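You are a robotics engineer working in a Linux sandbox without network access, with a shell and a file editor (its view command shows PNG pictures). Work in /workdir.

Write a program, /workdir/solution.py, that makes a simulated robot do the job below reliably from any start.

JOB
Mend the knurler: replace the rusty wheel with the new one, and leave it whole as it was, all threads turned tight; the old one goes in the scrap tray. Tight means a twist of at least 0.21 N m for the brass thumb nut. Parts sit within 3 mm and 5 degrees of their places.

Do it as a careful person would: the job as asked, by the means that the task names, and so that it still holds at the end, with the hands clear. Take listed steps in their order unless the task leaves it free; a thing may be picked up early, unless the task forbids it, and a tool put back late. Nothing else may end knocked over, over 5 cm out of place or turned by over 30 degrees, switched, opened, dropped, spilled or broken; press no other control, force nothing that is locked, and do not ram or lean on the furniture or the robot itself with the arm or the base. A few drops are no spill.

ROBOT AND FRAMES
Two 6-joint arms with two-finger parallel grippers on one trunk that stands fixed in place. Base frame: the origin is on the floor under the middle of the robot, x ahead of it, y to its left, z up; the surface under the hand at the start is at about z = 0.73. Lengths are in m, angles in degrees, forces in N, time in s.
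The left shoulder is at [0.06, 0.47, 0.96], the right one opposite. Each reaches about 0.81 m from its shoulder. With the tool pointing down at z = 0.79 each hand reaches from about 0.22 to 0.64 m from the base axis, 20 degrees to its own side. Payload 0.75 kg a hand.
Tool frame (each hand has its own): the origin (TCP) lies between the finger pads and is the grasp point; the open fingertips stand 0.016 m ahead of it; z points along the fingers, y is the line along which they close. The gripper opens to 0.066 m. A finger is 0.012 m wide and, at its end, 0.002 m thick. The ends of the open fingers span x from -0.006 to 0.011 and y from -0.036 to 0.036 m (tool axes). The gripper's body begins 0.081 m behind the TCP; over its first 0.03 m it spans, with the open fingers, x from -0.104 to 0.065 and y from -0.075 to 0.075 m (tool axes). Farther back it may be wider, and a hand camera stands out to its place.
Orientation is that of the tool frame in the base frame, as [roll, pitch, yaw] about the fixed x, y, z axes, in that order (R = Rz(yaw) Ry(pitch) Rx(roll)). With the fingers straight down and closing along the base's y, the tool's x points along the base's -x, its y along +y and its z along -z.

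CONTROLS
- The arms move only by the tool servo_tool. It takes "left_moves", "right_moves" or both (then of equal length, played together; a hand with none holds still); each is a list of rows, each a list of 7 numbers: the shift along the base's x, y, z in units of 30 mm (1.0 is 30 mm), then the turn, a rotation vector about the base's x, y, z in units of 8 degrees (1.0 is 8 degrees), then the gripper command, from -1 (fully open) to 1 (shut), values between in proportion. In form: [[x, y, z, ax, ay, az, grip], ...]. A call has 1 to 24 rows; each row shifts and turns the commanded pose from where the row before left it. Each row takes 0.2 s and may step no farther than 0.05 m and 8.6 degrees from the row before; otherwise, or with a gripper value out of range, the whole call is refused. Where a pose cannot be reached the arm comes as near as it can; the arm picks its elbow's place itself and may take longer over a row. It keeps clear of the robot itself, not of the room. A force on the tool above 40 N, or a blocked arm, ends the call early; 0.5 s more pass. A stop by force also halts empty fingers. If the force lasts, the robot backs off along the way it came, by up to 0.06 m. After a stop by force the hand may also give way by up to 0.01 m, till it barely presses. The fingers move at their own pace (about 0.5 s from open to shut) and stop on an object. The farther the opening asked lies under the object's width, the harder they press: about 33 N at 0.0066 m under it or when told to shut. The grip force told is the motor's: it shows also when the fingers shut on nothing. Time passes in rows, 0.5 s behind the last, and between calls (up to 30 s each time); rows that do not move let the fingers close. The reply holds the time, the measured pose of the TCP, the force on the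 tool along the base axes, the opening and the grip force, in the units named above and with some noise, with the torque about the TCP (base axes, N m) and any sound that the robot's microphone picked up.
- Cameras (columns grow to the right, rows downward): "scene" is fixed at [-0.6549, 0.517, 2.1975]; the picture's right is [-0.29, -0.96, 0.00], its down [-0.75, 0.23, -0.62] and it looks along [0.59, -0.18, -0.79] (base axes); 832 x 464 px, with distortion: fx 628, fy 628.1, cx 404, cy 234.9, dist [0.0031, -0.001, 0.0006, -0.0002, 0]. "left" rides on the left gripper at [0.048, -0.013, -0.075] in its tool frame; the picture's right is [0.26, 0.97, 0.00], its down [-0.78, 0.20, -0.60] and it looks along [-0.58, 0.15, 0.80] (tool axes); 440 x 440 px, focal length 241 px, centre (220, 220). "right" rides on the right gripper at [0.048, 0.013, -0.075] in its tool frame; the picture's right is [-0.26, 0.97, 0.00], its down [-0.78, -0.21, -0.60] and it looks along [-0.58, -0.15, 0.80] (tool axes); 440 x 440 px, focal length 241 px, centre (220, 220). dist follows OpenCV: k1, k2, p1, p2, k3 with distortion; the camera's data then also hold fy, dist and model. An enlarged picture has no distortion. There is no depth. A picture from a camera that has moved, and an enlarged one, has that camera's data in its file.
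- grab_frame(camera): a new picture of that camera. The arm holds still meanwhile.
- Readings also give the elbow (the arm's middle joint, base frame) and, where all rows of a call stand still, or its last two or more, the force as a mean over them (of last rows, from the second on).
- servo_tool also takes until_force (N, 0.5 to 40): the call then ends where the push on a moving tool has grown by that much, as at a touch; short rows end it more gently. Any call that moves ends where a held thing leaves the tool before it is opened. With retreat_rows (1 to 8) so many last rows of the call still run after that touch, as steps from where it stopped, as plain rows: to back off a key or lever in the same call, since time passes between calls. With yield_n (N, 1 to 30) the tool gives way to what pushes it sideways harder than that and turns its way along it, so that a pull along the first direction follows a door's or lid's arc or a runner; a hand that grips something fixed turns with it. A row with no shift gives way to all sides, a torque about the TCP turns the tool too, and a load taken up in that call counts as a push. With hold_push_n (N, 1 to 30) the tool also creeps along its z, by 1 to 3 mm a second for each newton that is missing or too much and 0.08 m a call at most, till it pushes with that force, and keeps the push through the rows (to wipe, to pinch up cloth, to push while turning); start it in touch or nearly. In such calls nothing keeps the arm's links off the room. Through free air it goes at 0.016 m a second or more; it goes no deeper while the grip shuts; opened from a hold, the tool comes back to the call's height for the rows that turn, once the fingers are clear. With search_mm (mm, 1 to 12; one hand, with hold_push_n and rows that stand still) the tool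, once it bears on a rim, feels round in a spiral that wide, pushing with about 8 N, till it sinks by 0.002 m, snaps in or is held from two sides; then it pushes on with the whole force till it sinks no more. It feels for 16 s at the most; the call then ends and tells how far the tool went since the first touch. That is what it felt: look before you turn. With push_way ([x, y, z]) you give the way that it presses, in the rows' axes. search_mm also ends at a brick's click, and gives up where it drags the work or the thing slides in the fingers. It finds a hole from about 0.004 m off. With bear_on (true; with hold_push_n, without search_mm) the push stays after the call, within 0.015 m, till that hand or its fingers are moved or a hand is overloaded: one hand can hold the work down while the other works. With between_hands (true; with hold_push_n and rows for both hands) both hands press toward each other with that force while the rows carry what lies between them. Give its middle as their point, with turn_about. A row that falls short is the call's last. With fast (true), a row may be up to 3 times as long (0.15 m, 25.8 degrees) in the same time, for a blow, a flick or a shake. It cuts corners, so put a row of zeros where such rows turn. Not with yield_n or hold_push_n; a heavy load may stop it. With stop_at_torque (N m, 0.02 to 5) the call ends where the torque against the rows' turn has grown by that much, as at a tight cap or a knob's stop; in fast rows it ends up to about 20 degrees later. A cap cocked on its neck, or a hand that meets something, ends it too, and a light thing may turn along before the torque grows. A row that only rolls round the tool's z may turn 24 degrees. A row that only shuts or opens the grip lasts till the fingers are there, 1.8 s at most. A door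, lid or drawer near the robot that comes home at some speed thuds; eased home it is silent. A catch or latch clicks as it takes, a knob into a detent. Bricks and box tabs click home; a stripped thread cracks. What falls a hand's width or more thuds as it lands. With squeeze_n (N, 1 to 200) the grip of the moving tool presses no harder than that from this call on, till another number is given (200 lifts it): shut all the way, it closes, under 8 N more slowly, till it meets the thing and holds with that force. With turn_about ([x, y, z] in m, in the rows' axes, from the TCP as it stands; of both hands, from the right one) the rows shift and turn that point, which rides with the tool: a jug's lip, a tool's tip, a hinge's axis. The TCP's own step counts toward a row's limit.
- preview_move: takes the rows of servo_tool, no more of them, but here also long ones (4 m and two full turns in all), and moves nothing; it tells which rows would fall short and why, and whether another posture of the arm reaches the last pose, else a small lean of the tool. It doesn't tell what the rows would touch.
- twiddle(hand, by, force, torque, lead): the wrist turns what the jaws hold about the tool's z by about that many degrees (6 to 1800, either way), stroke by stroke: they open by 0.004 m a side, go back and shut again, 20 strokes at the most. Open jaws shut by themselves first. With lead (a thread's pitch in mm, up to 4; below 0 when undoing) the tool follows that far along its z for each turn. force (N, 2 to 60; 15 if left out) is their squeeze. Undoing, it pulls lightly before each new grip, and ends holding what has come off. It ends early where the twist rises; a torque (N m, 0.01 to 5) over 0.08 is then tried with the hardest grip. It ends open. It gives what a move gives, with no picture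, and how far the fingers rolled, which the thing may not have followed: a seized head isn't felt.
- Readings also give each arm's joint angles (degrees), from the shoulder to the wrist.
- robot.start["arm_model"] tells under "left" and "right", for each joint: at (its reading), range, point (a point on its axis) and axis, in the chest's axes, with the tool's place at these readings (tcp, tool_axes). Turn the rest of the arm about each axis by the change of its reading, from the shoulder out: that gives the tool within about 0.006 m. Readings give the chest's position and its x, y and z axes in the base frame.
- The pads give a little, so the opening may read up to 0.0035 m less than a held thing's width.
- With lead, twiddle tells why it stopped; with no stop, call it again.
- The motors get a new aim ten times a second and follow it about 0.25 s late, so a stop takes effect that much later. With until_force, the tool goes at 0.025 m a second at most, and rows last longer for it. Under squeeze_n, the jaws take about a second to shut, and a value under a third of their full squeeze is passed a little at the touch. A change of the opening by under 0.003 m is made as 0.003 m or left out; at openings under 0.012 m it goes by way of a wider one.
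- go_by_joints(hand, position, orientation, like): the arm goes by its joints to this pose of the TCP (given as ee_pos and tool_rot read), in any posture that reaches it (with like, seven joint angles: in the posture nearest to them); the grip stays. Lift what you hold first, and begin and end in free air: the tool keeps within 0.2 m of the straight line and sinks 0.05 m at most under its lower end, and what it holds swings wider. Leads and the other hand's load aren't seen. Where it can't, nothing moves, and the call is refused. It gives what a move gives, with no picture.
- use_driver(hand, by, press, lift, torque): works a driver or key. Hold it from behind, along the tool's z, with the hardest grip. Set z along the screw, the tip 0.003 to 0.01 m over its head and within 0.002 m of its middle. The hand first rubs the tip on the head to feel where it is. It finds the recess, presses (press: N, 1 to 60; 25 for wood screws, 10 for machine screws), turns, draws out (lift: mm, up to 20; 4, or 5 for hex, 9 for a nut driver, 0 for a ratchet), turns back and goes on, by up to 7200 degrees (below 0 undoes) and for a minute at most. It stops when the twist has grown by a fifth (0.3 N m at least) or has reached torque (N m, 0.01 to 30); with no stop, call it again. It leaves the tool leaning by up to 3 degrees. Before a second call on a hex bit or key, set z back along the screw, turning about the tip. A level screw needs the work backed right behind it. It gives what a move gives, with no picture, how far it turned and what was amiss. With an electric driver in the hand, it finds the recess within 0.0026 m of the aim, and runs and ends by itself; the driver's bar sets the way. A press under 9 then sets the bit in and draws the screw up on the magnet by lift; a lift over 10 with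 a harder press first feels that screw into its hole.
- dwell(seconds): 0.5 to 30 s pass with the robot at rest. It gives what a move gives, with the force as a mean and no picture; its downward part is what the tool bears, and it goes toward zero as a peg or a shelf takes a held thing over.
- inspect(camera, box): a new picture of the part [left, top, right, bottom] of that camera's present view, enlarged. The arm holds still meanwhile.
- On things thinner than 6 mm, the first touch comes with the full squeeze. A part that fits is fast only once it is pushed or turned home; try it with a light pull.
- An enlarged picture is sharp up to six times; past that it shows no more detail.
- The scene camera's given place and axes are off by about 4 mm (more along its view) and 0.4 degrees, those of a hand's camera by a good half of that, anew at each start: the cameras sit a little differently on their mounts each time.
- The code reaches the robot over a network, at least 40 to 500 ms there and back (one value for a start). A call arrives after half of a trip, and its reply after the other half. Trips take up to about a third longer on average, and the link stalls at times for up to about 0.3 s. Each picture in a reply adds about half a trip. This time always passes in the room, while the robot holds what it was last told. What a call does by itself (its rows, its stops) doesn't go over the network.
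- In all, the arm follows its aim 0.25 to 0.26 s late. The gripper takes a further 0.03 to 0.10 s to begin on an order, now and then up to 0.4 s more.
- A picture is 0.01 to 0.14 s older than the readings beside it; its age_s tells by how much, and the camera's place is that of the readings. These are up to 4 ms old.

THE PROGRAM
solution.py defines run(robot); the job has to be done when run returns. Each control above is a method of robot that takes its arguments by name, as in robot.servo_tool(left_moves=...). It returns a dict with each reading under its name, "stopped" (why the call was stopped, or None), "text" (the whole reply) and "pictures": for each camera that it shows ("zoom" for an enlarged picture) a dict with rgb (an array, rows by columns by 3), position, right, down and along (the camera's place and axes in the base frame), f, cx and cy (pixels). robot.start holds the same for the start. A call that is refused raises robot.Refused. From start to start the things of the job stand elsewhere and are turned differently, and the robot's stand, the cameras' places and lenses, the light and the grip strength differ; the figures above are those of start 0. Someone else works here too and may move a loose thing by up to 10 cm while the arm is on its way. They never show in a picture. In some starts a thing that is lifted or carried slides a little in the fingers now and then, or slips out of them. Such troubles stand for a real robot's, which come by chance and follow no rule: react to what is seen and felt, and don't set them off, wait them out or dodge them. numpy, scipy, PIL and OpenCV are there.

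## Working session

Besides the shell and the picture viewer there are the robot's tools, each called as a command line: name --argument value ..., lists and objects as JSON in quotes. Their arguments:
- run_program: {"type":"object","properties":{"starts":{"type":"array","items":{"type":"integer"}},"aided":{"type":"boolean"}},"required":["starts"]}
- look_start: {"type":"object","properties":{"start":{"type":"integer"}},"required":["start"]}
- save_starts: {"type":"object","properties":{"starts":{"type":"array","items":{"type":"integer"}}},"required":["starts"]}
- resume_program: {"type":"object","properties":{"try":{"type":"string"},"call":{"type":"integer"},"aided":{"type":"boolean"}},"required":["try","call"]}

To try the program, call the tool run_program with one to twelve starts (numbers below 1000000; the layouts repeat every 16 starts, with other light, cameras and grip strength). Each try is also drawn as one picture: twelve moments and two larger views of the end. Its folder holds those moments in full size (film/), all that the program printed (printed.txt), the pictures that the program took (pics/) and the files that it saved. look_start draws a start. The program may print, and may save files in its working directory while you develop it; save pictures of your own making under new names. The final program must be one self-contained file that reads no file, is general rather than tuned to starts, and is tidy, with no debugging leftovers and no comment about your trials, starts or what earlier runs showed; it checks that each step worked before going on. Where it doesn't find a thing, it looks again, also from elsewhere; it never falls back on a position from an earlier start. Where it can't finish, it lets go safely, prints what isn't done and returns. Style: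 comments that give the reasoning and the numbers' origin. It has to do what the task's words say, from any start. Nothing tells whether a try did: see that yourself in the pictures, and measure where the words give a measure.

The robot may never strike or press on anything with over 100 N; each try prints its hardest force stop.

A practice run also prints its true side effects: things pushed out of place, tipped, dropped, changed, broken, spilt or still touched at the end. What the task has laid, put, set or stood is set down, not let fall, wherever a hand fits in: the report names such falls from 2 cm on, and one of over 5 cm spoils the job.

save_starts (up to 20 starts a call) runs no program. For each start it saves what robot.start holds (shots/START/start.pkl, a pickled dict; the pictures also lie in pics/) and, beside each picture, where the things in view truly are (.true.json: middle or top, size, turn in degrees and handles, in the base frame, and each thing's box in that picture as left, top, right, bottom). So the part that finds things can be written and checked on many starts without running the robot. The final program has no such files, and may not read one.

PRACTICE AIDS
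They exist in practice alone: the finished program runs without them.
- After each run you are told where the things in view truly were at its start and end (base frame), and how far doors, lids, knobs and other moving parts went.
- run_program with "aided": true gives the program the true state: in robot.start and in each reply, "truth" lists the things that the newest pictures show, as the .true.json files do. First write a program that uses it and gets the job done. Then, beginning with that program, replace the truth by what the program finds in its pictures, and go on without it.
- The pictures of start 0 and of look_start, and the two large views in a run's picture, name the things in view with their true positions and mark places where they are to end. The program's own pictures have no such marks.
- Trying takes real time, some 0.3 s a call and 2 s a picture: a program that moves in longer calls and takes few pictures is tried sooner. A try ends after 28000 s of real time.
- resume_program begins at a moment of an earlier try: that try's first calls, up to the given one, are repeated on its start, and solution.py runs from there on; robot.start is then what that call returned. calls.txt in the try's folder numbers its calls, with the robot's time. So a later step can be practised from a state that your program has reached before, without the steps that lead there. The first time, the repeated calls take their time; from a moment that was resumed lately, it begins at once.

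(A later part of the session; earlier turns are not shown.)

```bash
cd /workdir && cat src/p2_edges.py src/p3_shapes.py; cat build.sh dev/logwrap.py dev/ed.py nv.sh; ls; ls runs 2>/dev/null | tail
```

```text
# ---------------------------------------------------------------- pictures and edges

class View:
    """A picture with its camera's pose, and the pixels that the fingers cover."""

    def __init__(self, picture):
        self.rgb = cv2.GaussianBlur(picture["rgb"].astype(np.float32), (0, 0), 0.7)
        self.focal = picture["f"]
        self.centre = np.array([picture["cx"], picture["cy"]])
        self.size = np.array(self.rgb.shape[1::-1])
        axes = np.column_stack([picture["right"], picture["down"], picture["along"]])
        self.pose = pose_of(picture["position"], square_up(axes))
        self.covered = np.zeros(self.rgb.shape[:2], np.uint8)

    def placed(self, pose):
        other = copy.copy(self)
        other.pose = pose
        return other

    def without(self, hulls):
        """The same view, with these convex sets of points covered as well."""
        other = copy.copy(self)
        other.covered = self.covered.copy()
        for hull in hulls:
            if carry(inverse(self.pose), hull)[:, 2].min() > 0:
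                outline = cv2.convexHull(np.clip(self.pixels(hull), -9999, 9999).astype(np.int32))
                cv2.fillConvexPoly(other.covered, outline, 1)
        return other

    def pixels(self, points):
        seen = carry(inverse(self.pose), points)
        return seen[..., :2] / np.maximum(seen[..., 2:], 1e-4) * self.focal + self.centre

    def shows(self, pixels, border=4):
        inside = ((pixels > border) & (pixels < self.size - border)).all(-1)
        index = np.clip(pixels, 0, self.size - 1).astype(int)
        return inside & (self.covered[index[..., 1], index[..., 0]] == 0)

    def colours(self, pixels):
        # Pixel middles lie at halves in the camera's figures, at whole numbers in OpenCV's.
        at = (pixels - 0.5).astype(np.float32)
        return cv2.remap(self.rgb, at[..., 0], at[..., 1], cv2.INTER_LINEAR,
                         borderMode=cv2.BORDER_REPLICATE)


Tone = namedtuple("Tone", "red blue light")


def tone(rgb):
    """Log ratios of red and blue to green, which light and shade leave alone, and log brightness."""
    logs = np.log(rgb + 6)
    return Tone(logs[..., 0] - logs[..., 1], logs[..., 2] - logs[..., 1], logs.mean(-1))


def against_wood(view, pixels):
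    """The tones at these pixels less that of the table, which takes out the camera's colour cast."""
    whole = tone(view.rgb)
    # Under any cast the table is a little red and lacks a little blue; paper and steel are not red.
    wood = (abs(whole.red - 0.21) < 0.11) & (abs(whole.blue + 0.2) < 0.15) & (whole.light > 3.6)
    usual = np.median(np.array(whole)[:, wood], 1) if wood.sum() > 500 else (0.19, -0.18, 4.4)
    return Tone(*(value - base for value, base in zip(tone(view.colours(pixels)), usual)))


def over(value, limit, soft=0.04):
    """A soft 'value > limit', from 0 to 1."""
    return 0.5 + 0.5 * np.tanh((value - limit) / (2 * soft))


# How well the tones just inside (a) and outside (b) an edge suit its kind.
EDGE_KINDS = {
    "green": lambda a, b: over(-a.red, 0.02) * over(b.red - a.red, 0.12),
    "yellow": lambda a, b: over(-a.blue, 0.35) * over(b.blue - a.blue, 0.22),
    "yellow top": lambda a, b: over(-a.blue, 0.35) * over(a.light - b.light, 0.15),
    "red": lambda a, b: over(a.red, 0.3) * over(a.red - b.red, 0.15),
    "washer": lambda a, b: over(a.light - b.light, 0.2) * over(-b.red, 0.05),
    "bright": lambda a, b: over(a.light - b.light, 0.15),
    "dark": lambda a, b: over(b.light - a.light, 0.2),
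    "any": lambda a, b: over(abs(a.light - b.light) + abs(a.blue - b.blue), 0.15),
}

# Points on an edge, its direction there, the way out of the face that it bounds, and its weight.
Edge = namedtuple("Edge", "kind points along out weight")
Fit = namedtuple("Fit", "pose share count sigma")


def line_edge(kind, start, end, out, weight=1.0, step=1.5 * MM):
    start, end = np.array(start, float), np.array(end, float)
    count = max(2, int(norm(end - start) / step))
    points = start + ((np.arange(count) + 0.5) / count)[:, None] * (end - start)
    return Edge(kind, points, np.tile(unit(end - start), (count, 1)), np.tile(out, (count, 1)), weight)


def ring_edge(kind, middle, radius, weight=1.0):
    count = 12 * max(2, int(radius / (3 * MM)))
    angle = (np.arange(count) + 0.5) * 2 * np.pi / count
    out = np.column_stack([np.cos(angle), np.sin(angle), 0 * angle])
    return Edge(kind, middle + radius * out, np.cross(UP, out), out, weight)


def visible_edges(view, shape, pose, blockers):
    """Per edge of the shape: the edge, and its visible points with their pixels and normals."""
    eye = view.pose[:3, 3]
    edges = shape.edges(carry(inverse(pose), eye))
    points = carry(pose, np.vstack([edge.points for edge in edges]))
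    free = view.shows(view.pixels(points))
    # An edge is tested from 2 mm nearer to the eye, so that its own solid does not hide it.
    points += 2 * MM * unit(eye - points)
    for other, place in [(shape, pose), *blockers]:
        back = inverse(place)
        for solid in other.solids:
            free &= ~hides(solid, carry(back, points), carry(back, eye))
    for edge, shown in zip(edges, np.split(free, np.cumsum([len(edge.points) for edge in edges]))):
        if shown.any():
            pixels, ahead, outside = (view.pixels(carry(pose, (edge.points + 1e-4 * step)[shown]))
                                      for step in (0, edge.along, edge.out))
            normals = unit(ahead - pixels)[:, ::-1] * [-1, 1]
            normals *= np.sign(((outside - pixels) * normals).sum(1))[:, None]
            yield edge, edge.points[shown], pixels, normals


def seek_edges(view, kind, pixels, normals, reach):
    """How far along each normal (pixels) the best edge of this kind lies, and whether there is one."""
    steps = np.arange(-np.ceil(reach) - 3, np.ceil(reach) + 3.1, 0.5)
    line = pixels[:, None] + steps[None, :, None] * normals[:, None]
    side = (normals[:, ::-1] * [-1, 1])[:, None]
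    profile = sum(view.colours(line + k * side) for k in (-1, 0, 1)) / 3
    steps = steps[6:-6]
    slope = norm(profile[:, 7:-5] - profile[:, 5:-7], axis=-1)
    peak = np.zeros(slope.shape, bool)
    peak[:, 1:-1] = (slope[:, 1:-1] >= slope[:, :-2]) & (slope[:, 1:-1] > slope[:, 2:])
    suits = EDGE_KINDS[kind](tone(profile[:, 2:-10]), tone(profile[:, 10:-2]))
    score = peak * suits * slope / (slope + 10) * np.exp(-0.8 * (steps / reach) ** 2)
    rows, best = np.arange(len(pixels)), np.clip(score.argmax(1), 1, len(steps) - 2)
    before, at, after = (slope[rows, best + k] for k in (-1, 0, 1))
    fraction = np.clip((before - after) / (2 * (before - 2 * at + after) - 1e-9), -0.5, 0.5)
    return steps[best] + 0.5 * fraction, score[rows, best] > 0.15


def slide(view, shape, pose, reach, blockers=()):
    """The pose shifted across the line of sight, by up to reach (m), to where its edges suit best."""
    depth = carry(inverse(view.pose), pose[:3, 3])[2]
    span = reach / depth * view.focal
    step = max(1.0, span / 25)
    shifts = np.stack(np.meshgrid(*[np.arange(-span, span + step, step)] * 2), -1)
    straddle = max(2.0, 1.3 * MM / depth * view.focal, step)
    score, middle = np.zeros(shifts.shape[:2]), []
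    for edge, points, pixels, normals in visible_edges(view, shape, pose, blockers):
        middle.append(points)
        at = pixels[::3, None] + shifts.reshape(1, -1, 2)
        across = straddle * normals[::3, None]
        suits = EDGE_KINDS[edge.kind](tone(view.colours(at - across)), tone(view.colours(at + across)))
        score += (suits * view.shows(at)).sum(0).reshape(score.shape)
    if not middle:
        return pose
    score = cv2.GaussianBlur(score, (0, 0), 1.0) * (1 - 0.1 * (norm(shifts, axis=-1) / span) ** 2)
    shift = shifts[np.unravel_index(score.argmax(), score.shape)]
    depth = carry(inverse(view.pose) @ pose, np.vstack(middle).mean(0))[2]
    return pose_of(view.pose[:3, :2] @ shift * depth / view.focal) @ pose


def fit(views, shape, guess, sigma, start=None, pivot=None, blockers=(), reach=4 * MM):
    """The shape's pose from its edges in the views. guess and sigma are what was known before
    (turns about pivot); the search begins at start, reach wide, and narrows."""
    pivot = guess[:3, 3] if pivot is None else pivot
    pose = guess if start is None else start
    reaches = [reach * 0.6 ** k for k in range(9) if reach * 0.6 ** k > 0.7 * MM] + [0.6 * MM] * 2
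    for width in reaches:
        found, sought = [], np.zeros(2)
        for view in views:
            for edge, points, pixels, normals in visible_edges(view, shape, pose, blockers):
                scale = view.focal / carry(inverse(view.pose) @ pose, points)[:, 2].mean()
                wide = max(2.0, width * scale)
                offsets, good = seek_edges(view, edge.kind, pixels, normals, wide)
                # Long straight edges also fit a shape that has slid along them, so the edges that
                # face along the shape and those that face across it are counted apart.
                facing = (normals @ (view.pixels(carry(pose, points[0] + np.eye(3)[:2] * MM)) - pixels[0]).T) ** 2
                facing /= facing.sum(1, keepdims=True)
                sought += facing.sum(0)
                # An edge is placed to 0.3 px, and a shape is only so true.
                noise = np.hypot(0.3, shape.true_to * scale)
                found.append((view, points[good], (pixels + offsets[:, None] * normals)[good],
                              normals[good], facing[good], edge.weight, noise, max(1.5 * noise, wide / 4)))
        for _ in range(4):
            moved = gap(pose @ inverse(guess) @ pose_of(pivot), pose_of(pivot))
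            centre = pivot + moved[:3]
            normal, pull, count = np.diag(sigma ** -2.0), moved / sigma ** 2, np.zeros(2)
            for view, points, targets, normals, facing, weight, noise, outlier in found:
                points = carry(pose, points)
                seen = carry(inverse(view.pose), points)
                miss = ((view.pixels(points) - targets) * normals).sum(1)
                slope = np.column_stack([normals, -(normals * seen[:, :2]).sum(1) / seen[:, 2]])
                slope = (slope * view.focal / seen[:, 2:]) @ view.pose[:3, :3].T
                rows = np.hstack([slope, np.cross(points - centre, slope)])
                # Neighbours on an edge share their errors, so ten count as one.
                weights = 0.1 * weight / noise ** 2 / (1 + (miss / outlier) ** 2)
                normal, pull = normal + rows.T @ (weights[:, None] * rows), pull + rows.T @ (weights * miss)
                count += facing[abs(miss) < 2.5 * noise].sum(0)
            pose = nudged(pose, -np.linalg.solve(normal, pull), centre)
    return Fit(pose, (count / (sought + 3)).min(), count.sum(), np.sqrt(np.diag(inverse(normal))))



# ---------------------------------------------------------------- the things

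TABLE = 0.73
# The sizes were measured in enlarged pictures. The knurler's frame has its origin on the table
# under the axle, x along the bridge and z up; a thing's frame lies in the middle of its underside.
STUDS = (-58 * MM, 58 * MM)
STUD_TOP, AXLE_TOP = 67.5 * MM, 63 * MM
WHEEL_SEAT, BRIDGE_SEAT, NUT_SEAT = 28 * MM, 51 * MM, 61 * MM
# The studs are M8, and stand 6 mm deep in a nut.
PITCH, THREAD = 1.25 * MM, 6 * MM
TIGHT = 0.21
FINGERTIP = 16 * MM
# The fingers' middle lies this far along the tool's x from the wrist's axis (seen by rolling the wrist).
PAD_OFF = 3.4 * MM
# The robot's own deck, as the scene camera shows it.
DECK = box(0.17, 0.6, TABLE, 0.83)


class Shape:
    """A shape has solids and edges(eye). One that is sought also has body (its outline) and
    looks(tone), which tells how well a colour suits its top. A part has width (between the fingers),
    low (the fingertips' height over its underside), pad (its middle along the tool's x) and entry
    (the height at which it meets its pegs)."""
    solids = ()
    true_to = 0.1 * MM


def sides_of(half):
    """A rectangle's four sides, as their two ends and the way out."""
    corners = np.array([[1, -1, 0], [1, 1, 0], [-1, 1, 0], [-1, -1, 0]]) * [*half[:2], 0]
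    for start, end in zip(corners, np.roll(corners, -1, 0)):
        yield start, end, unit(start + end)


class Nut(Shape):
    # It is held on the wrist's axis, so that rolling the wrist turns it in place.
    height, width, low, pad, entry = 16 * MM, 29 * MM, 6 * MM, 0.0, STUD_TOP
    body = cylinder(15 * MM, 0, height)
    solids = [body]

    def edges(self, eye):
        return [ring_edge("bright", UP * self.height, 13.97 * MM), ring_edge("dark", UP * self.height, 4.95 * MM)]

    def looks(self, tone):
        return over(tone.light, 0.45, 0.08) * over(-tone.red, 0.07)


class Bridge(Shape):
    # The wheel's rim stands out 1 mm under it, so the fingertips must not reach past its underside.
    height, width, low, pad, entry = 10 * MM, 32 * MM, 2 * MM, PAD_OFF, STUD_TOP
    body = box(75 * MM, 16 * MM, 0, height)
    solids = [body]

    def edges(self, eye):
        top = UP * self.height
        edges = [ring_edge("any", top, 5.2 * MM)] + [ring_edge("any", top + [x, 0, 0], 4.4 * MM) for x in STUDS]
        for start, end, out in sides_of(self.body.half):
            side_shows = (eye - start) @ out / eye[2]
            if side_shows < 0:
                edges.append(line_edge("yellow", start + top, end + top, out))
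            elif side_shows > 0.1:
                edges.append(line_edge("yellow top", start + top, end + top, out))
                edges.append(line_edge("yellow", start, end, out, 0.5))
        return edges

    def looks(self, tone):
        return over(-tone.blue, 0.2) * over(-abs(tone.red), -0.17) * over(tone.light, 0)


class Wheel(Shape):
    # The pads sink between its teeth, so it reads 1.5 mm narrower than it is.
    height, width, low, pad, entry = 22 * MM, 46.5 * MM, 5 * MM, PAD_OFF, AXLE_TOP
    body = cylinder(24 * MM, 0, height)
    solids = [body]

    def edges(self, eye):
        # The face mirrors the room, so it may be lighter or darker than its chamfers.
        return [ring_edge("any", UP * self.height, radius * MM) for radius in (21.25, 5.9)]

    def looks(self, tone):
        return over(tone.light, 0.3, 0.08) * over(tone.blue, 0.07)


class RustyWheel(Wheel):
    def looks(self, tone):
        return over(-tone.light, 0.2, 0.08) * over(tone.red, 0.0)


class Tray(Shape):
    height, floor, true_to = 30 * MM, 4 * MM, 0.6 * MM
    body = box(50 * MM, 60 * MM, 0, height)
    solids = [box(*np.array(wall) * MM) for side in (-1, 1)
              for wall in ((2.5, 60, 0, 30, side * 47.5, 0), (50, 2.5, 0, 30, 0, side * 57.5))]

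    def edges(self, eye):
        """Its rim is a light bead, 2.4 mm wide, over shaded walls; the corners are rounded."""
        edges = []
        for start, end, out in sides_of(self.body.half - 0.8 * MM):
            ends = np.array([start, end]) + np.outer([12 * MM, -12 * MM], unit(end - start)) + UP * 29.5 * MM
            outside_shows = (eye - start) @ out / eye[2]
            if outside_shows < 0.05:
                edges.append(line_edge("red", *ends, out, step=2.5 * MM))
            if outside_shows < -0.1:
                edges.append(line_edge("bright", *(ends - 2.4 * MM * out), -out, step=2.5 * MM))
            if outside_shows > 0.1:
                edges.append(line_edge("bright", *ends, out, step=2.5 * MM))
        return edges

    def looks(self, tone):
        return over(tone.red, 0.2)


class Knurler(Shape):
    """The fixed base with its pegs, together with the parts that are known to sit on it."""
    fixed = ([box(95 * MM, 40 * MM, 0, 13.5 * MM), cylinder(12 * MM, 0, WHEEL_SEAT), cylinder(5 * MM, 0, AXLE_TOP)]
             + [cylinder(radius * MM, 0, top, x) for x in STUDS for radius, top in ((10, BRIDGE_SEAT), (4, STUD_TOP))])

    def __init__(self, seated=()):
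        self.seated = list(seated)
        self.solids = self.fixed + [shape.body._replace(middle=shape.body.middle + seat) for shape, seat in self.seated]

    def edges(self, eye):
        edges = [ring_edge("any", UP * AXLE_TOP, 3.58 * MM)]
        edges += [ring_edge("any", [x, 0, STUD_TOP], 3 * MM) for x in STUDS]
        edges += [ring_edge("washer", np.array([x, y, 15.3]) * MM, 6.36 * MM) for x in (-83, 83) for y in (-28, 28)]
        # The base's rim is rounded by 2 mm; where its dark side shows, the outline is not used.
        for start, end, out in sides_of(np.array([93, 38]) * MM):
            start, end = start + UP * 12 * MM, end + UP * 12 * MM
            if (eye - start) @ out < 0:
                graze = unit(np.cross(end - start, eye - start))
                graze *= 2 * MM * np.sign(graze @ out)
                edges.append(line_edge("green", start + graze, end + graze, out, 0.3, 2.5 * MM))
        for shape, seat in self.seated:
            if not isinstance(shape, RustyWheel):
                edges += [edge._replace(points=edge.points + seat) for edge in shape.edges(eye - seat)]
        return edges


class Gripper(Shape):
    """The gripper in the tool's frame; its fingers were measured in enlarged pictures."""

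    def __init__(self, width):
        self.width = width

    def both(self, points):
        points = np.array(points) * MM + [PAD_OFF, self.width / 2, 0]
        return [points * [1, side, 1] for side in (-1, 1)]

    def edges(self, eye):
        ends = self.both([[3.9, 0, 16], [-3.9, 0, 16], [-5.3, 0.15, 14.5], [-12.7, 2.2, -6],
                          [5.1, 3.3, 14.5], [9.8, 11.1, -6]])
        outs = np.array([[0, -1, 0], [-1, -1, 0], [1, 1, 0]])
        return [line_edge("dark", *points[2 * k:2 * k + 2], outs[k] * [1, side, 1], step=0.6 * MM)
                for side, points in zip((-1, 1), ends) for k in range(3)]

    def blades(self):
        """Points on the two tapered blades, from the tips to the knuckles."""
        tip = [[x, y, 16.7] for x in (-5.5, 0, 5.5) for y in (-0.5, 3.5)]
        root = [[x, y, -46] for x in (-28, -3, 21) for y in (-0.5, 29)]
        return self.both(np.linspace(tip, root, 8).reshape(-1, 3))

    def hulls(self):
        """Convex pieces that hold what the camera sees of the fingers."""
        return self.blades() + self.both([[x, y, z] for x in (-20, 20) for y in (0, 34) for z in (-42, -62)])

    def outline(self):
        """The points that could meet something: blades, camera housing and body."""
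        housing = box(17 * MM, 30 * MM, -85 * MM, -51 * MM, 48 * MM)
        body = box(85 * MM, 75 * MM, -111 * MM, -81 * MM, -20 * MM)
        return np.vstack([*self.blades(), rim_of(housing)[16:], rim_of(body)[16:]])


class Thing:
    """A part or the tray, and where it is: in a hand, on its seat in the knurler, or loose."""

    def __init__(self, name, shape, seat=None):
        self.name, self.shape = name, shape
        self.seat = None if seat is None else np.array(seat, float)
        self.seated, self.hand, self.place = False, None, None

    @property
    def pose(self):
        return self.place if self.hand is None else self.hand.pose @ self.place

    def rests(self, pose, seated=False):
        self.seated, self.hand, self.place = seated, None, pose

    def held(self, hand, pose_in_tool):
        self.seated, self.hand, self.place = False, hand, pose_in_tool
#!/bin/bash
# build.sh [run calls] : sources + logging, optionally resuming
cd /workdir; cat src/p[1-7]_*.py dev/logwrap.py > solution.py
[ -n "$1" ] && sed -i "s/^_RESUME=None/_RESUME=('$1',$2)/" solution.py
python3 -c "import solution"


# ---- development logging
import pickle as _pickle, traceback as _tb, time as _time, os as _os
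from PIL import Image as _Image
def mmdeg(v): return np.r_[v[:3]/MM,v[3:]/DEG]
_RESUME=None
class _Rec:
    def __init__(s,robot):
        s._r=robot; s.start=robot.start; s.Refused=robot.Refused; s.log=[]; s.old=[]; s.live=not hasattr(type(robot),'replay')
        if _RESUME and s.live:
            s.start,old=_pickle.load(open(f'/workdir/runs/{_RESUME[0]}/log.pkl','rb')); s.old=old[:_RESUME[1]]
    def __getattr__(s,n):
        def f(**k):
            if len(s.log)<len(s.old):
                m,kk,r=s.old[len(s.log)]; assert m==n,(len(s.log),m,n); s.log.append((m,kk,r))
                if 'refused' in r: raise s.Refused(r['refused'])
                return {**r,'pictures':{a:{**b,'rgb':cv2.imdecode(b['png'],1)} for a,b in r.get('pictures',{}).items()}}
            try: r=getattr(s._r,n)(**k)
            except s.Refused as e:
                s.log.append((n,k,{'refused':str(e)})); note('REFUSED',str(e)[:200]); raise
            s.log.append((n,k,{**r,'pictures':{a:{**{x:y for x,y in b.items() if x!='rgb'},'png':cv2.imencode('.png',b['rgb'])[1] if s.live else None} for a,b in r.get('pictures',{}).items()}})); return r
        return f
_NOTES=[]; _REC=[None]
def note(*a):
    with np.printoptions(precision=2,suppress=True,linewidth=200):
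        _NOTES.append('[%d] '%(len(_REC[0].log) if _REC[0] else 0)+' '.join(('%.4g'%x if isinstance(x,float) else str(x)) for x in a))
_run=run
def run(robot):
    t0=_time.time()
    rec=_REC[0]=_Rec(robot)
    try: _run(rec)
    except Exception:
        note(_tb.format_exc()); print(_tb.format_exc()[-400:])
    finally:
        note('real %.0f s'%(_time.time()-t0),'cpu %.0f'%_time.process_time(),'clock',[r.get('clock') for n,k,r in rec.log][-1:])
        if rec.live:
            _pickle.dump((rec.start,rec.log),open('log.pkl','wb')); open('notes.txt','w').write('\n'.join(_NOTES)+'\n')
def sub(f,a,b):
    f={'1':'src/p1_geo.py','2':'src/p2_edges.py','3':'src/p3_shapes.py','4':'src/p4_hand.py','5':'src/p5_bench.py','6':'src/p6_plan.py','7':'src/p7_job.py'}.get(str(f),f)
    s=open(f).read(); assert s.count(a)==1,(f,a,s.count(a)); open(f,'w').write(s.replace(a,b))
def between(f,a,b,new):
    f={'1':'src/p1_geo.py','2':'src/p2_edges.py','3':'src/p3_shapes.py','4':'src/p4_hand.py','5':'src/p5_bench.py','6':'src/p6_plan.py','7':'src/p7_job.py'}.get(str(f),f)
    s=open(f).read(); assert s.count(a)==1,(f,a,s.count(a)); i=s.index(a); j=s.index(b,i+len(a)); open(f,'w').write(s[:i]+new+s[j:])
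#!/bin/bash
# nv.sh run [from to] [exclude]
sed 's/  */ /g; s/ sig \[.*\]$//; s/\[ /[/g' runs/$1*/notes.txt | awk -v a=${2:-0} -v b=${3:-99999} '{n=substr($1,2)+0; if(n>=a&&n<=b)print}' | grep -v "${4:-^$}" | cut -c1-160
build.sh
dev
mont.py
nv.sh
old
pics
pk.py
reach.py
replay.py
runs
shots
solution.py
src
start0
summ.py
t1.py
t10.py
t11.py
t12.py
t13.py
t14.py
t15.py
t16.py
t17.py
t18.py
t19.py
t2.py
t20.py
t21.py
t22.py
t23.py
t24.py
t25.py
t26.py
t27.py
t28.py
t29.py
t3.py
t30.py
t31.py
t4.py
t5.py
t6.py
t7.py
t8.py
t9.py
v012.pkl
v013.pkl
022_start32
023_start32
024_start17
024_start18
024_start19
024_start23
024_start29
024_start31
024_start46
024_start58
```

```bash
cd /workdir && ./nv.sh 024_start58 0 9999 'regrip\|stroke' | head -130; cat t22.py; cat t31.py
```

```text
[5] calibrate left 0.7431 [-1.71 1.38 2.5 -0.07 0.07 0.13]
[6] fix left True True 0.652 463 err [-16.33 1.66 -1.54 -0.49 -3.41 0.75]
[6] anchor [476.39 104.88] -84.75 [array([-0. , 0. , -1.54, -0.52, -3.41, 0. ])]
[8] fix left True True 0.6572 431 err [-8.47 6.53 -2.2 0.3 -3.51 -0.04]
[9] check the new wheel 0.1487 19 [-5.45 -0.22 -1.71 -0.05 0.04 0.01]
[10] check the new wheel 0.1932 28 [-5.02 1.88 -0.48 0.05 -0.01 -0.01]
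[11] check the new wheel 0.07224 9 [-8.46 1.55 -1.96 0. -0.07 0. ]
[12] check the scrap tray 0.475 75 [3.35 -13.09 2.38 0.1 0.03 3.43]
[16] calibrate right 0.9349 [-0.14 2.6 0.32 -0.01 0.07 -0.01]
[17] fix right True True 0.7894 484 err [14.95 6.82 1.04 -1.22 0.59 4.22]
[18] check the new wheel 0.9191 80 [-2.19 -0.19 0.44 -0.07 0.01 -0. ]
[18] anchor [474.14 92.66] -89.38 [array([-1.56, -0.43, -2.2 , 0.16, -3.52, -4.68]), array([-1.56, -0.43, -2.2 , 0.16, -3.52, -4.68]), array([3.75, 3.56, 1.04, 
[18] found the new wheel [359.14 42.72 730.44] -4.636
[18] found the scrap tray [511.46 -52.79 732.38] -73.21
[21] fix left False True 0.7083 248 err [-4.46 -1.11 -2.11 0.04 -3.71 -5.29]
[48] pull 12.54 9.4 [0.8, 0.9, -4.4] 0.029
[48] leg a thumb nut left 0.03998 lean 0.882 True take None put [-167.59 -22.34 0. ] -30
[52] held a thumb nut 0.6627 51 [-0.91 -0.13 -0.24 0.02 -0.07 0. ]
[54] press 4 {} None [-3.8, 2.2, 6.8] 0.029
[54] down a thumb nut [-1.8 0.49 -0.48 0.23 0.07 -0.14]
[58] fix left False True 0.8401 427 err [-4.69 -1.74 -1.16 -0.1 -4.05 -5.13]
[136] pull 14.41 14 [-0.3, 0.0, -4.0] 0.0283
[136] leg a thumb nut left 0.09991 lean 6.224 True take None put [-146.95 37.44 0. ] -30
[140] held a thumb nut 0.8581 56 [-0.88 -0.18 -0.19 -0.05 0.63 0. ]
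[142] press 4 {} None [-0.8, 1.0, 6.9] 0.0283
[142] down a thumb nut [-0.12 -1.16 -1.07 -0.15 -0.49 -0.09]
[144] leg the bridge left 6.924 lean 0 True take -89.38 put [-88.67 -123.2 0. ] -89.38
[147] fix left False True 0.7438 367 err [-4.8 -0.28 -2.2 -0.1 -4.27 -5.19]
[151] grip the bridge left 0.0316 [-0.73 -0.18 -0.79 -0.14 -0.25 0.13] 32.7
[152] lifted 0.0316 [-1.22 -0.36 7.1 -0.2 -0.55 -0.63] [0.7, 0.4, -4.4]
[155] held the bridge 0.8657 177 [0.23 -0.02 -1.47 0. 0.38 0.11]
[157] press 4 {} None [-2.8, 2.2, 6.8] 0.0316
[157] down the bridge [-2.65 1.05 0.57 0.27 0.35 0.01]
[159] leg the rusty wheel left 1.278 lean 0 False take -45 put [111.32 -125.34 0. ] -60
[161] fix left False True 0.5595 157 err [-5.08 -0.89 -2.42 -0.52 -4.08 -5. ]
[168] grip the rusty wheel left 0.0461 [0.64 0.02 1.07 0.08 0.15 -0.04] 33.7
[169] lifted 0.0461 [0.63 0.35 6.62 -0.45 -0.61 0.1 ] [0.4, -1.6, -7.4]
[172] held the rusty wheel 0.4976 56 [-1.91 0.13 -0.83 -0.01 -2.12 0.01]
[174] press 4 {} None [-6.4, 9.5, 3.6] 0.0461
[174] down the rusty wheel [1.42 1.87 2.92 -0.17 -0.15 0.65]
[176] leg the rusty wheel right 2.896 lean 6 True take 60 put [145.85 35.76 6.38] 75
[180] check the rusty wheel 0.5062 67 [2.29 -3.63 4.47 0.02 -0.65 0.03]
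[183] grip the rusty wheel right 0.0461 [-0.94 -0.08 -0.92 -0.21 -0.15 0.19] 32.9
[184] lifted 0.0461 [2.44 2.89 5.76 0.59 -0.3 -0.09] [1.1, 0.5, -6.2]
[186] check the scrap tray 0.8243 117 [5.59 -3.71 -1.64 0.03 0.06 0.46]
[187] held the rusty wheel 0.6841 67 [1.65 0.28 0.36 0.05 -0.55 0.02]
[189] press 4 {} None [5.2, 2.8, 4.8] 0.0461
[189] down the rusty wheel [0.62 1.81 1.85 0.62 -0.37 0.25]
[191] leg the new wheel left 0.8545 lean 0 True take -60 put [0. 0. 28.] -45
[195] check the new wheel 0.004318 5 [-7.74 1.06 -0.27 -0. -0.03 0. ]
[195] SETBACK the new wheel is no longer where it was
[199] fix left True False 0.6889 223 err [-5.08 -0.89 -2.42 -0.52 -4.08 -5. ]
[200] check the new wheel 0.009964 9 [-13.69 5.32 -0.56 -0.02 -0.05 0. ]
[201] check the new wheel 0.9465 108 [-0.68 0.08 1.11 0.1 -0.06 -0. ]
[201] leg the new wheel left 0.6942 lean 0 True take -60 put [0. 0. 28.] -45
[204] check the new wheel 0.9456 108 [-2.1 -5.69 -0.64 0.46 -0.16 0.01]
[208] grip the new wheel left 0.0473 [0.47 -0.22 0.89 0.17 0.31 -0.24] 32.9
[209] lifted 0.0473 [0.7 -2.37 6.82 -0.83 -0.08 -0.31] [0.5, -0.6, -6.7]
[211] fix left False True 0.5648 123 err [-5.01 0.63 -2.36 -0.01 -4.07 -4.97]
[212] held the new wheel 0.6837 72 [-0.72 0.1 -0.27 -0.35 0.23 0.01]
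[215] fix left False True 0.5776 75 err [-4.63 -0.05 -2.29 -0.15 -4.15 -5.05]
[215] close [0.41 -0.73 0.06 -0.14 -0.07 -0.09]
[219] lined True [0.22 -0.47 1.96 -0.84 0.53 0.07]
[220] peck [0.18 0.04 -3.95 -0.82 0.38 -0.13] [0.3, -0.4, 0.6]
[221] press 12 {} None [-1.9, 2.2, 11.7] 0.0473
[221] sink [0.89 -0.41 0.64 -0.96 0.1 -0.25]
[221] sink [0.89 -0.41 0.64 -0.96 0.1 -0.25]
[221] sink [0.89 -0.41 0.64 -0.96 0.1 -0.25]
[225] fix left False True 0.548 146 err [-4.71 -0.51 -1.41 -0.01 -4.39 -5.11]
[226] check the new wheel 0.9434 100 [0.22 -0.23 -0.04 0.09 0.15 0. ]
[226] leg the bridge left 12.72 lean 0 True take -89.37 put [0. 0. 51.] -89.38
[229] check the bridge 0.8921 255 [-0.3 0.24 0.93 0.98 -0.49 0.09]
[233] grip the bridge left 0.0317 [0.16 0.41 0.47 -0.32 -0.15 -0. ] 33.3
[234] lifted 0.0317 [2.61 -0.29 3.71 -0.31 -0.53 -0.31] [-1.3, 0.4, -5.9]
[236] fix left False True 0.5805 111 err [-5.05 -1.11 -3.07 -0.45 -4.1 -5.27]
[237] held the bridge 0.8482 185 [-0.21 0.03 -0.08 -0.38 0.82 -0.21]
[240] fix left False False 0.1017 38 err [-5.05 -1.11 -3.07 -0.45 -4.1 -5.27]
[240] close [0. 0. 0. 0. 0. 0.]
[242] lined True [-0.48 0.33 2.25 0.84 -0.65 -0.34]
[243] peck [0.91 -0.07 -1.56 0.53 -1.25 -0.26] [0.6, -2.5, 2.5]
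[244] press 12 {} None [-3.4, 4.2, 14.3] 0.0317
[244] sink [0.83 -0.63 -0.37 0.33 -1.35 -0.17]
[244] sink [0.83 -0.63 -0.37 0.33 -1.35 -0.17]
[244] sink [0.83 -0.63 -0.37 0.33 -1.35 -0.17]
[248] fix left False True 0.7169 191 err [-5.31 -0.23 -2.46 -0.28 -4.69 -4.81]
[249] check the bridge 0.6667 228 [0.43 0.02 -0.26 -0.17 -0.59 -0.25]
[249] leg a thumb nut left 1.976 lean 0 True take -30 put [-58. 0. 61.] -90
[252] check a thumb nut 0.9212 72 [-0.75 -0.59 -0.63 -0.04 -0.08 0. ]
[255] grip a thumb nut left 0.029 [0.09 -0.12 -0.43 -0.4 -0.1 0.36] 32.7
[256] lifted 0.029 [-1.44 -0.67 0.06 0.26 -0.06 0.24] [1.1, 0.0, -3.9]
[258] fix left False True 0.7804 351 err [-5.99 -0.22 -2.66 -0.27 -4.74 -5.22]
[259] held a thumb nut 0.8819 61 [0.27 0.02 -0.15 -0.06 -0.96 -0. ]
[262] fix left False True 0.7783 359 err [-6.28 0.14 -2.44 -0.09 -4.8 -5.2 ]
[262] close [-0.27 0.43 0.23 0.18 -0.07 0.03]
[269] lined True [-0.09 -0.37 2.26 0.77 -0.56 -0.35]
[270] peck [-0.66 -0.57 -0.54 0.78 -0.66 -0.45] [-0.5, 0.0, 5.0]
[271] started [-1.22 -0.18 5.64 0.24 3.27 -110.69] [-6.5, 4.3, -0.5]
[272] pull 12.52 0.6 [1.1, -0.8, -17.0] 0.029
[276] fix left False True 0.6372 330 err [-5.52 -0.01 -2.65 -0.14 -4.4 -4.86]
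[306] met 120.6
[312] wrung 0.3 -8.971
[316] fix left False True 0.71 338 err [-5.88 0.83 -2.01 0.03 -4.57 -4.86]
[317] check a thumb nut 0.8809 70 [-0.33 -0.06 -0.99 -0.01 -0.4 -0. ]
[317] leg a thumb nut left 5.843 lean 12 True take -30 put [58. 0. 61.] -90
[320] check a thumb nut 0.8525 68 [-1.01 1.99 -2.92 -0.19 -0.01 -0. ]
[324] grip a thumb nut left 0.0284 [-0.67 -0.36 0.89 0.11 -0.07 -0.33] 33.2
[325] lifted 0.0283 [-0.75 -0.26 3.81 -0.23 -0.28 0.01] [0.0, 0.6, -4.7]
[327] fix left False True 0.7313 228 err [-5.77 -0.32 -2.27 -0.27 -5.4 -4.19]
[328] held a thumb nut 0.7727 52 [0.07 -0.05 -0.3 0.12 -0.31 -0.02]
[330] fix left False True 0.5961 201 err [-5.95 0.25 -2.45 -0.48 -5.55 -4.31]
[330] close [-0.13 0.49 -0.17 -0.21 -0.14 -0.13]
[333] lined True [0.57 -0.15 1.92 -0.51 0.28 -0.09]
[334] peck [-0.38 -0.04 -0.07 -0.74 0.18 0.21] [6.9, -5.6, 5.8]
[335] started [1.08 -1.06 8.74 -0.22 -10.71 -58.4 ] [-7.4, 6.2, -2.7]
[336] pull 14.38 2.3 [1.1, -3.3, -11.0] 0.0283
[340] fix left False True 0.7744 372 err [-5.57 -2.64 -0.84 0.24 -4.47 -5.07]
[404] met 46.53
[410] wrung 0.3 -14.17
[414] fix left False True 0.5495 296 err [-4.9 -1.27 -1.19 -0.05 -4.5 -4.61]
[415] check a thumb nut 0.8548 67 [0.09 -0.01 -1.09 -0.02 0.24 -0. ]
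[417] real 1018 s cpu 12 clock [797.2]
exec(open('dev/h2.py').read())
import io,contextlib
run,name,a,b=sys.argv[1],sys.argv[2],int(sys.argv[3]),int(sys.argv[4])
st,log=load(run); OUT=[]
oc=Link.call; J=[None]
def f(v,p=1): return ' '.join('%.*f'%(p,x) for x in v)
def call(self,c,**k):
    r=oc(self,c,**k); job=J[0]
    if a<=CALL[0]<=b and job.bench.frame is not None and 'left_ee_pos' in r:
        th=getattr(job.bench,name) if not name.startswith('nut') else job.bench.nuts[int(name[3])]
        key={'bridge':'bridge','new':'new wheel','old':'rusty'}.get(name,'thumb nut')
        K=inverse(job.bench.frame); est=K@th.pose@pose_of(UP*th.shape.height/2); h=job.hand
        T=[t for t in r.get('truth',[]) if key in t['name'] and 'centre' in t]
        s=''
        for t in T:
            p=inverse(KT)@level(t['centre'],t['yaw']*DEG)
            if norm(p[:2,3]-est[:2,3])<0.05: s+=' | true %s y%.0f t%s'%(f(p[:3,3]/MM,0),yaw_of(p)/DEG,t.get('tilt'))
        OUT.append('%d est %s tcp %s r%.0f w%.1f F %s%s %s'%(CALL[0],f(est[:3,3]/MM),f((K@h.pose)[:3,3]/MM),h.rolled/DEG,h.width/MM,f(K[:3,:3]@h.reading('wrist_force'),0),s,(r['stopped'] or '')[30:60]))
    return r
Link.call=call
for n,k,r in [(0,0,st)]+log:
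    T=[t for t in r.get('truth',[]) if t['name']=='yellow bridge']
    if T: KT=level([*T[0]['centre'][:2],TABLE],T[0]['yaw']*DEG); break
oi=Job.__init__
def init(self,robot): oi(self,robot); J[0]=self
Job.__init__=init
with contextlib.redirect_stdout(io.StringIO()): replay(run,b)
print('\n'.join(OUT))
exec(open('dev/h2.py').read())
import io,contextlib
run,a,b=sys.argv[1],int(sys.argv[2]),int(sys.argv[3]); OUT=[]
oc=Link.call; J=[None]
def f(v,p=1): return ' '.join('%.*f'%(p,x) for x in v)
def call(self,c,**k):
    r=oc(self,c,**k); job=J[0]
    if a<=CALL[0]<=b and 'left_ee_pos' in r:
        h=job.hand; rows=k.get(h.side+'_moves')
        OUT.append('%d t%.1f n%d q %s | aim-q %s spare %.0f %s'%(CALL[0],r['clock'],len(rows or []),f(h.joints/DEG),f((h.aim-h.joints)/DEG),h.to_spare(h.pose)/MM,'P' if 'hold_push_n' in k else '')+' '.join(l for l in r['text'].split('\n') if 'reach' in l or 'short' in l)[:100])
    return r
Link.call=call
oi=Job.__init__
def init(self,robot): oi(self,robot); J[0]=self
Job.__init__=init
with contextlib.redirect_stdout(io.StringIO()): replay(run,b)
print('\n'.join(OUT))
```

```bash
cd /workdir && python3 t31.py 024_start58 48 60; echo; python3 t31.py 024_start58 215 226; echo;  python3 t31.py 024_start58 300 318
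```

```text
48 t99.4 n6 q 36.8 45.1 64.3 1.5 74.3 3.8 | aim-q -0.0 -2.5 -0.4 -0.1 -0.6 0.3 spare 64 
49 t100.5 n1 q 36.7 43.6 62.9 1.6 77.1 3.7 | aim-q 0.0 -2.6 -0.4 -0.1 -0.3 0.5 spare 61 
50 t102.2 n4 q 27.4 27.5 90.8 1.1 64.7 2.7 | aim-q -0.1 -1.7 -0.1 -0.1 -0.3 -0.1 spare 140 
53 t104.9 n4 q 27.6 37.7 93.4 1.1 52.9 2.1 | aim-q 0.2 -0.5 -0.4 0.2 -0.1 -0.2 spare 149 
54 t108.0 n11 q 27.6 39.1 93.4 1.1 51.2 1.9 | aim-q 0.2 -2.0 -0.4 0.2 1.5 -0.1 spare 149 P
55 t109.4 n2 q 27.6 39.1 93.4 1.2 50.9 1.8 | aim-q -0.0 -0.0 0.0 -0.1 0.3 0.1 spare 149 
56 t111.8 n8 q 27.6 29.3 90.3 1.2 65.1 1.8 | aim-q 0.0 -1.9 0.1 -0.3 -0.2 0.5 spare 139 
57 t114.5 n9 q 45.5 47.9 55.3 2.2 73.4 3.6 | aim-q -0.1 -0.5 -0.5 -0.0 0.4 0.4 spare 44 
59 t116.4 n2 q 44.8 61.6 28.4 2.4 86.8 3.9 | aim-q -0.3 -1.1 0.8 0.1 -0.2 0.3 spare 7 
60 t117.6 n2 q 45.0 61.8 34.1 2.7 81.1 3.9 | aim-q 0.3 -1.0 1.5 -0.1 -0.5 -0.0 spare 12 

216 t388.8 n2 q 40.6 55.7 46.0 3.6 80.8 0.4 | aim-q 0.0 -0.3 0.1 0.2 0.0 -0.4 spare 28 
217 t390.0 n2 q 40.6 55.7 46.3 4.3 81.0 0.3 | aim-q -0.0 -0.9 -0.5 -0.0 -0.0 -0.8 spare 28 
218 t391.1 n1 q 40.6 55.8 46.1 4.2 80.7 -0.0 | aim-q -0.0 -1.0 -0.3 -0.2 -0.2 -0.8 spare 28 
219 t392.1 n1 q 40.6 55.7 46.1 4.1 80.6 -0.0 | aim-q -0.0 -0.9 -0.4 -0.3 0.0 -0.8 spare 28 
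220 t393.3 n2 q 40.6 55.9 46.9 4.0 79.5 -0.3 | aim-q -0.0 -0.0 -0.4 -0.2 0.4 -0.7 spare 29 
221 t396.7 n13 q 40.6 58.2 48.3 3.9 75.5 -0.6 | aim-q -0.1 -2.4 -1.8 -0.1 4.4 -0.3 spare 31 P
222 t398.4 n2 q 40.6 58.6 48.6 4.0 74.5 -0.8 | aim-q 0.0 -0.4 -0.3 -0.0 1.0 0.2 spare 32 
223 t400.6 n6 q 40.6 54.9 43.6 3.9 84.9 -0.6 | aim-q 0.1 -2.6 -0.2 -0.1 0.3 0.7 spare 24 
224 t401.6 n1 q 41.1 47.6 53.0 3.0 77.4 -0.2 | aim-q 0.2 -2.6 0.7 -0.3 0.3 0.7 spare 40 

300 t549.4 n24 q 36.5 46.1 65.3 2.5 71.5 -16.1 | aim-q -0.3 -1.8 -0.6 0.4 0.7 -141.6 spare 66 
301 t553.8 n18 q 36.1 46.5 64.7 3.4 71.9 -156.9 | aim-q 0.0 -2.1 -0.0 -0.5 0.3 -0.8 spare 65 
302 t558.0 n17 q 36.2 46.4 64.1 2.9 72.8 158.9 | aim-q -0.0 -2.1 0.6 0.1 -0.5 0.4 spare 63 
303 t559.2 n2 q 36.2 47.0 64.3 3.2 72.5 162.4 | aim-q -0.0 -1.6 1.0 -0.1 -0.4 -0.2 spare 64 
304 t560.6 n3 q 36.2 46.7 64.1 3.0 72.9 162.6 | aim-q -0.0 -3.0 0.2 -0.0 -0.4 -0.4 spare 63 
305 t562.5 n2 q 36.3 46.7 64.2 3.2 72.7 162.6 | aim-q -0.1 -2.3 0.6 -0.2 -0.3 -0.4 spare 63 
306 t566.4 n24 q 36.3 46.8 64.1 2.8 72.9 120.6 | aim-q -0.1 -2.3 0.7 0.2 -0.5 -278.5 spare 63 
307 t568.7 n7 q 36.0 47.4 62.3 4.2 75.7 18.2 | aim-q 0.3 -0.7 1.8 -1.4 -2.8 -0.2 spare 59 
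308 t569.8 n1 q 35.9 47.4 63.5 3.0 73.3 19.1 | aim-q 0.9 -2.1 3.1 -1.7 -3.6 1.2 spare 62 
309 t570.8 n1 q 35.9 47.4 63.6 3.3 73.1 20.0 | aim-q 0.6 -2.3 2.1 -1.2 -2.8 1.0 spare 62 
310 t571.8 n1 q 36.0 47.4 63.3 3.7 73.9 20.1 | aim-q 0.6 -2.6 2.2 -1.3 -3.1 0.7 spare 62 
311 t573.7 n2 q 36.0 47.3 63.3 3.9 73.8 20.1 | aim-q 0.6 -1.8 2.7 -1.4 -3.0 0.7 spare 62 
312 t578.0 n24 q 36.0 47.3 63.2 3.9 73.8 11.2 | aim-q 0.6 -1.8 2.7 -1.4 -3.0 -24.4 spare 61 
313 t579.2 n2 q 36.0 47.3 63.2 3.8 73.9 11.5 | aim-q -0.0 -0.0 0.0 0.1 -0.0 -0.3 spare 61 
314 t580.8 n4 q 36.0 45.2 60.6 3.8 79.1 11.6 | aim-q 0.0 -1.4 0.0 -0.0 -0.2 -0.1 spare 56 
315 t581.9 n1 q 36.2 43.3 55.8 2.9 84.0 12.2 | aim-q 0.2 -1.3 0.0 -0.3 0.1 0.1 spare 45 
318 t585.3 n6 q 26.0 32.2 83.4 2.5 56.7 0.9 | aim-q -0.0 -0.9 0.8 -0.4 -0.5 -0.8 spare 116 
```

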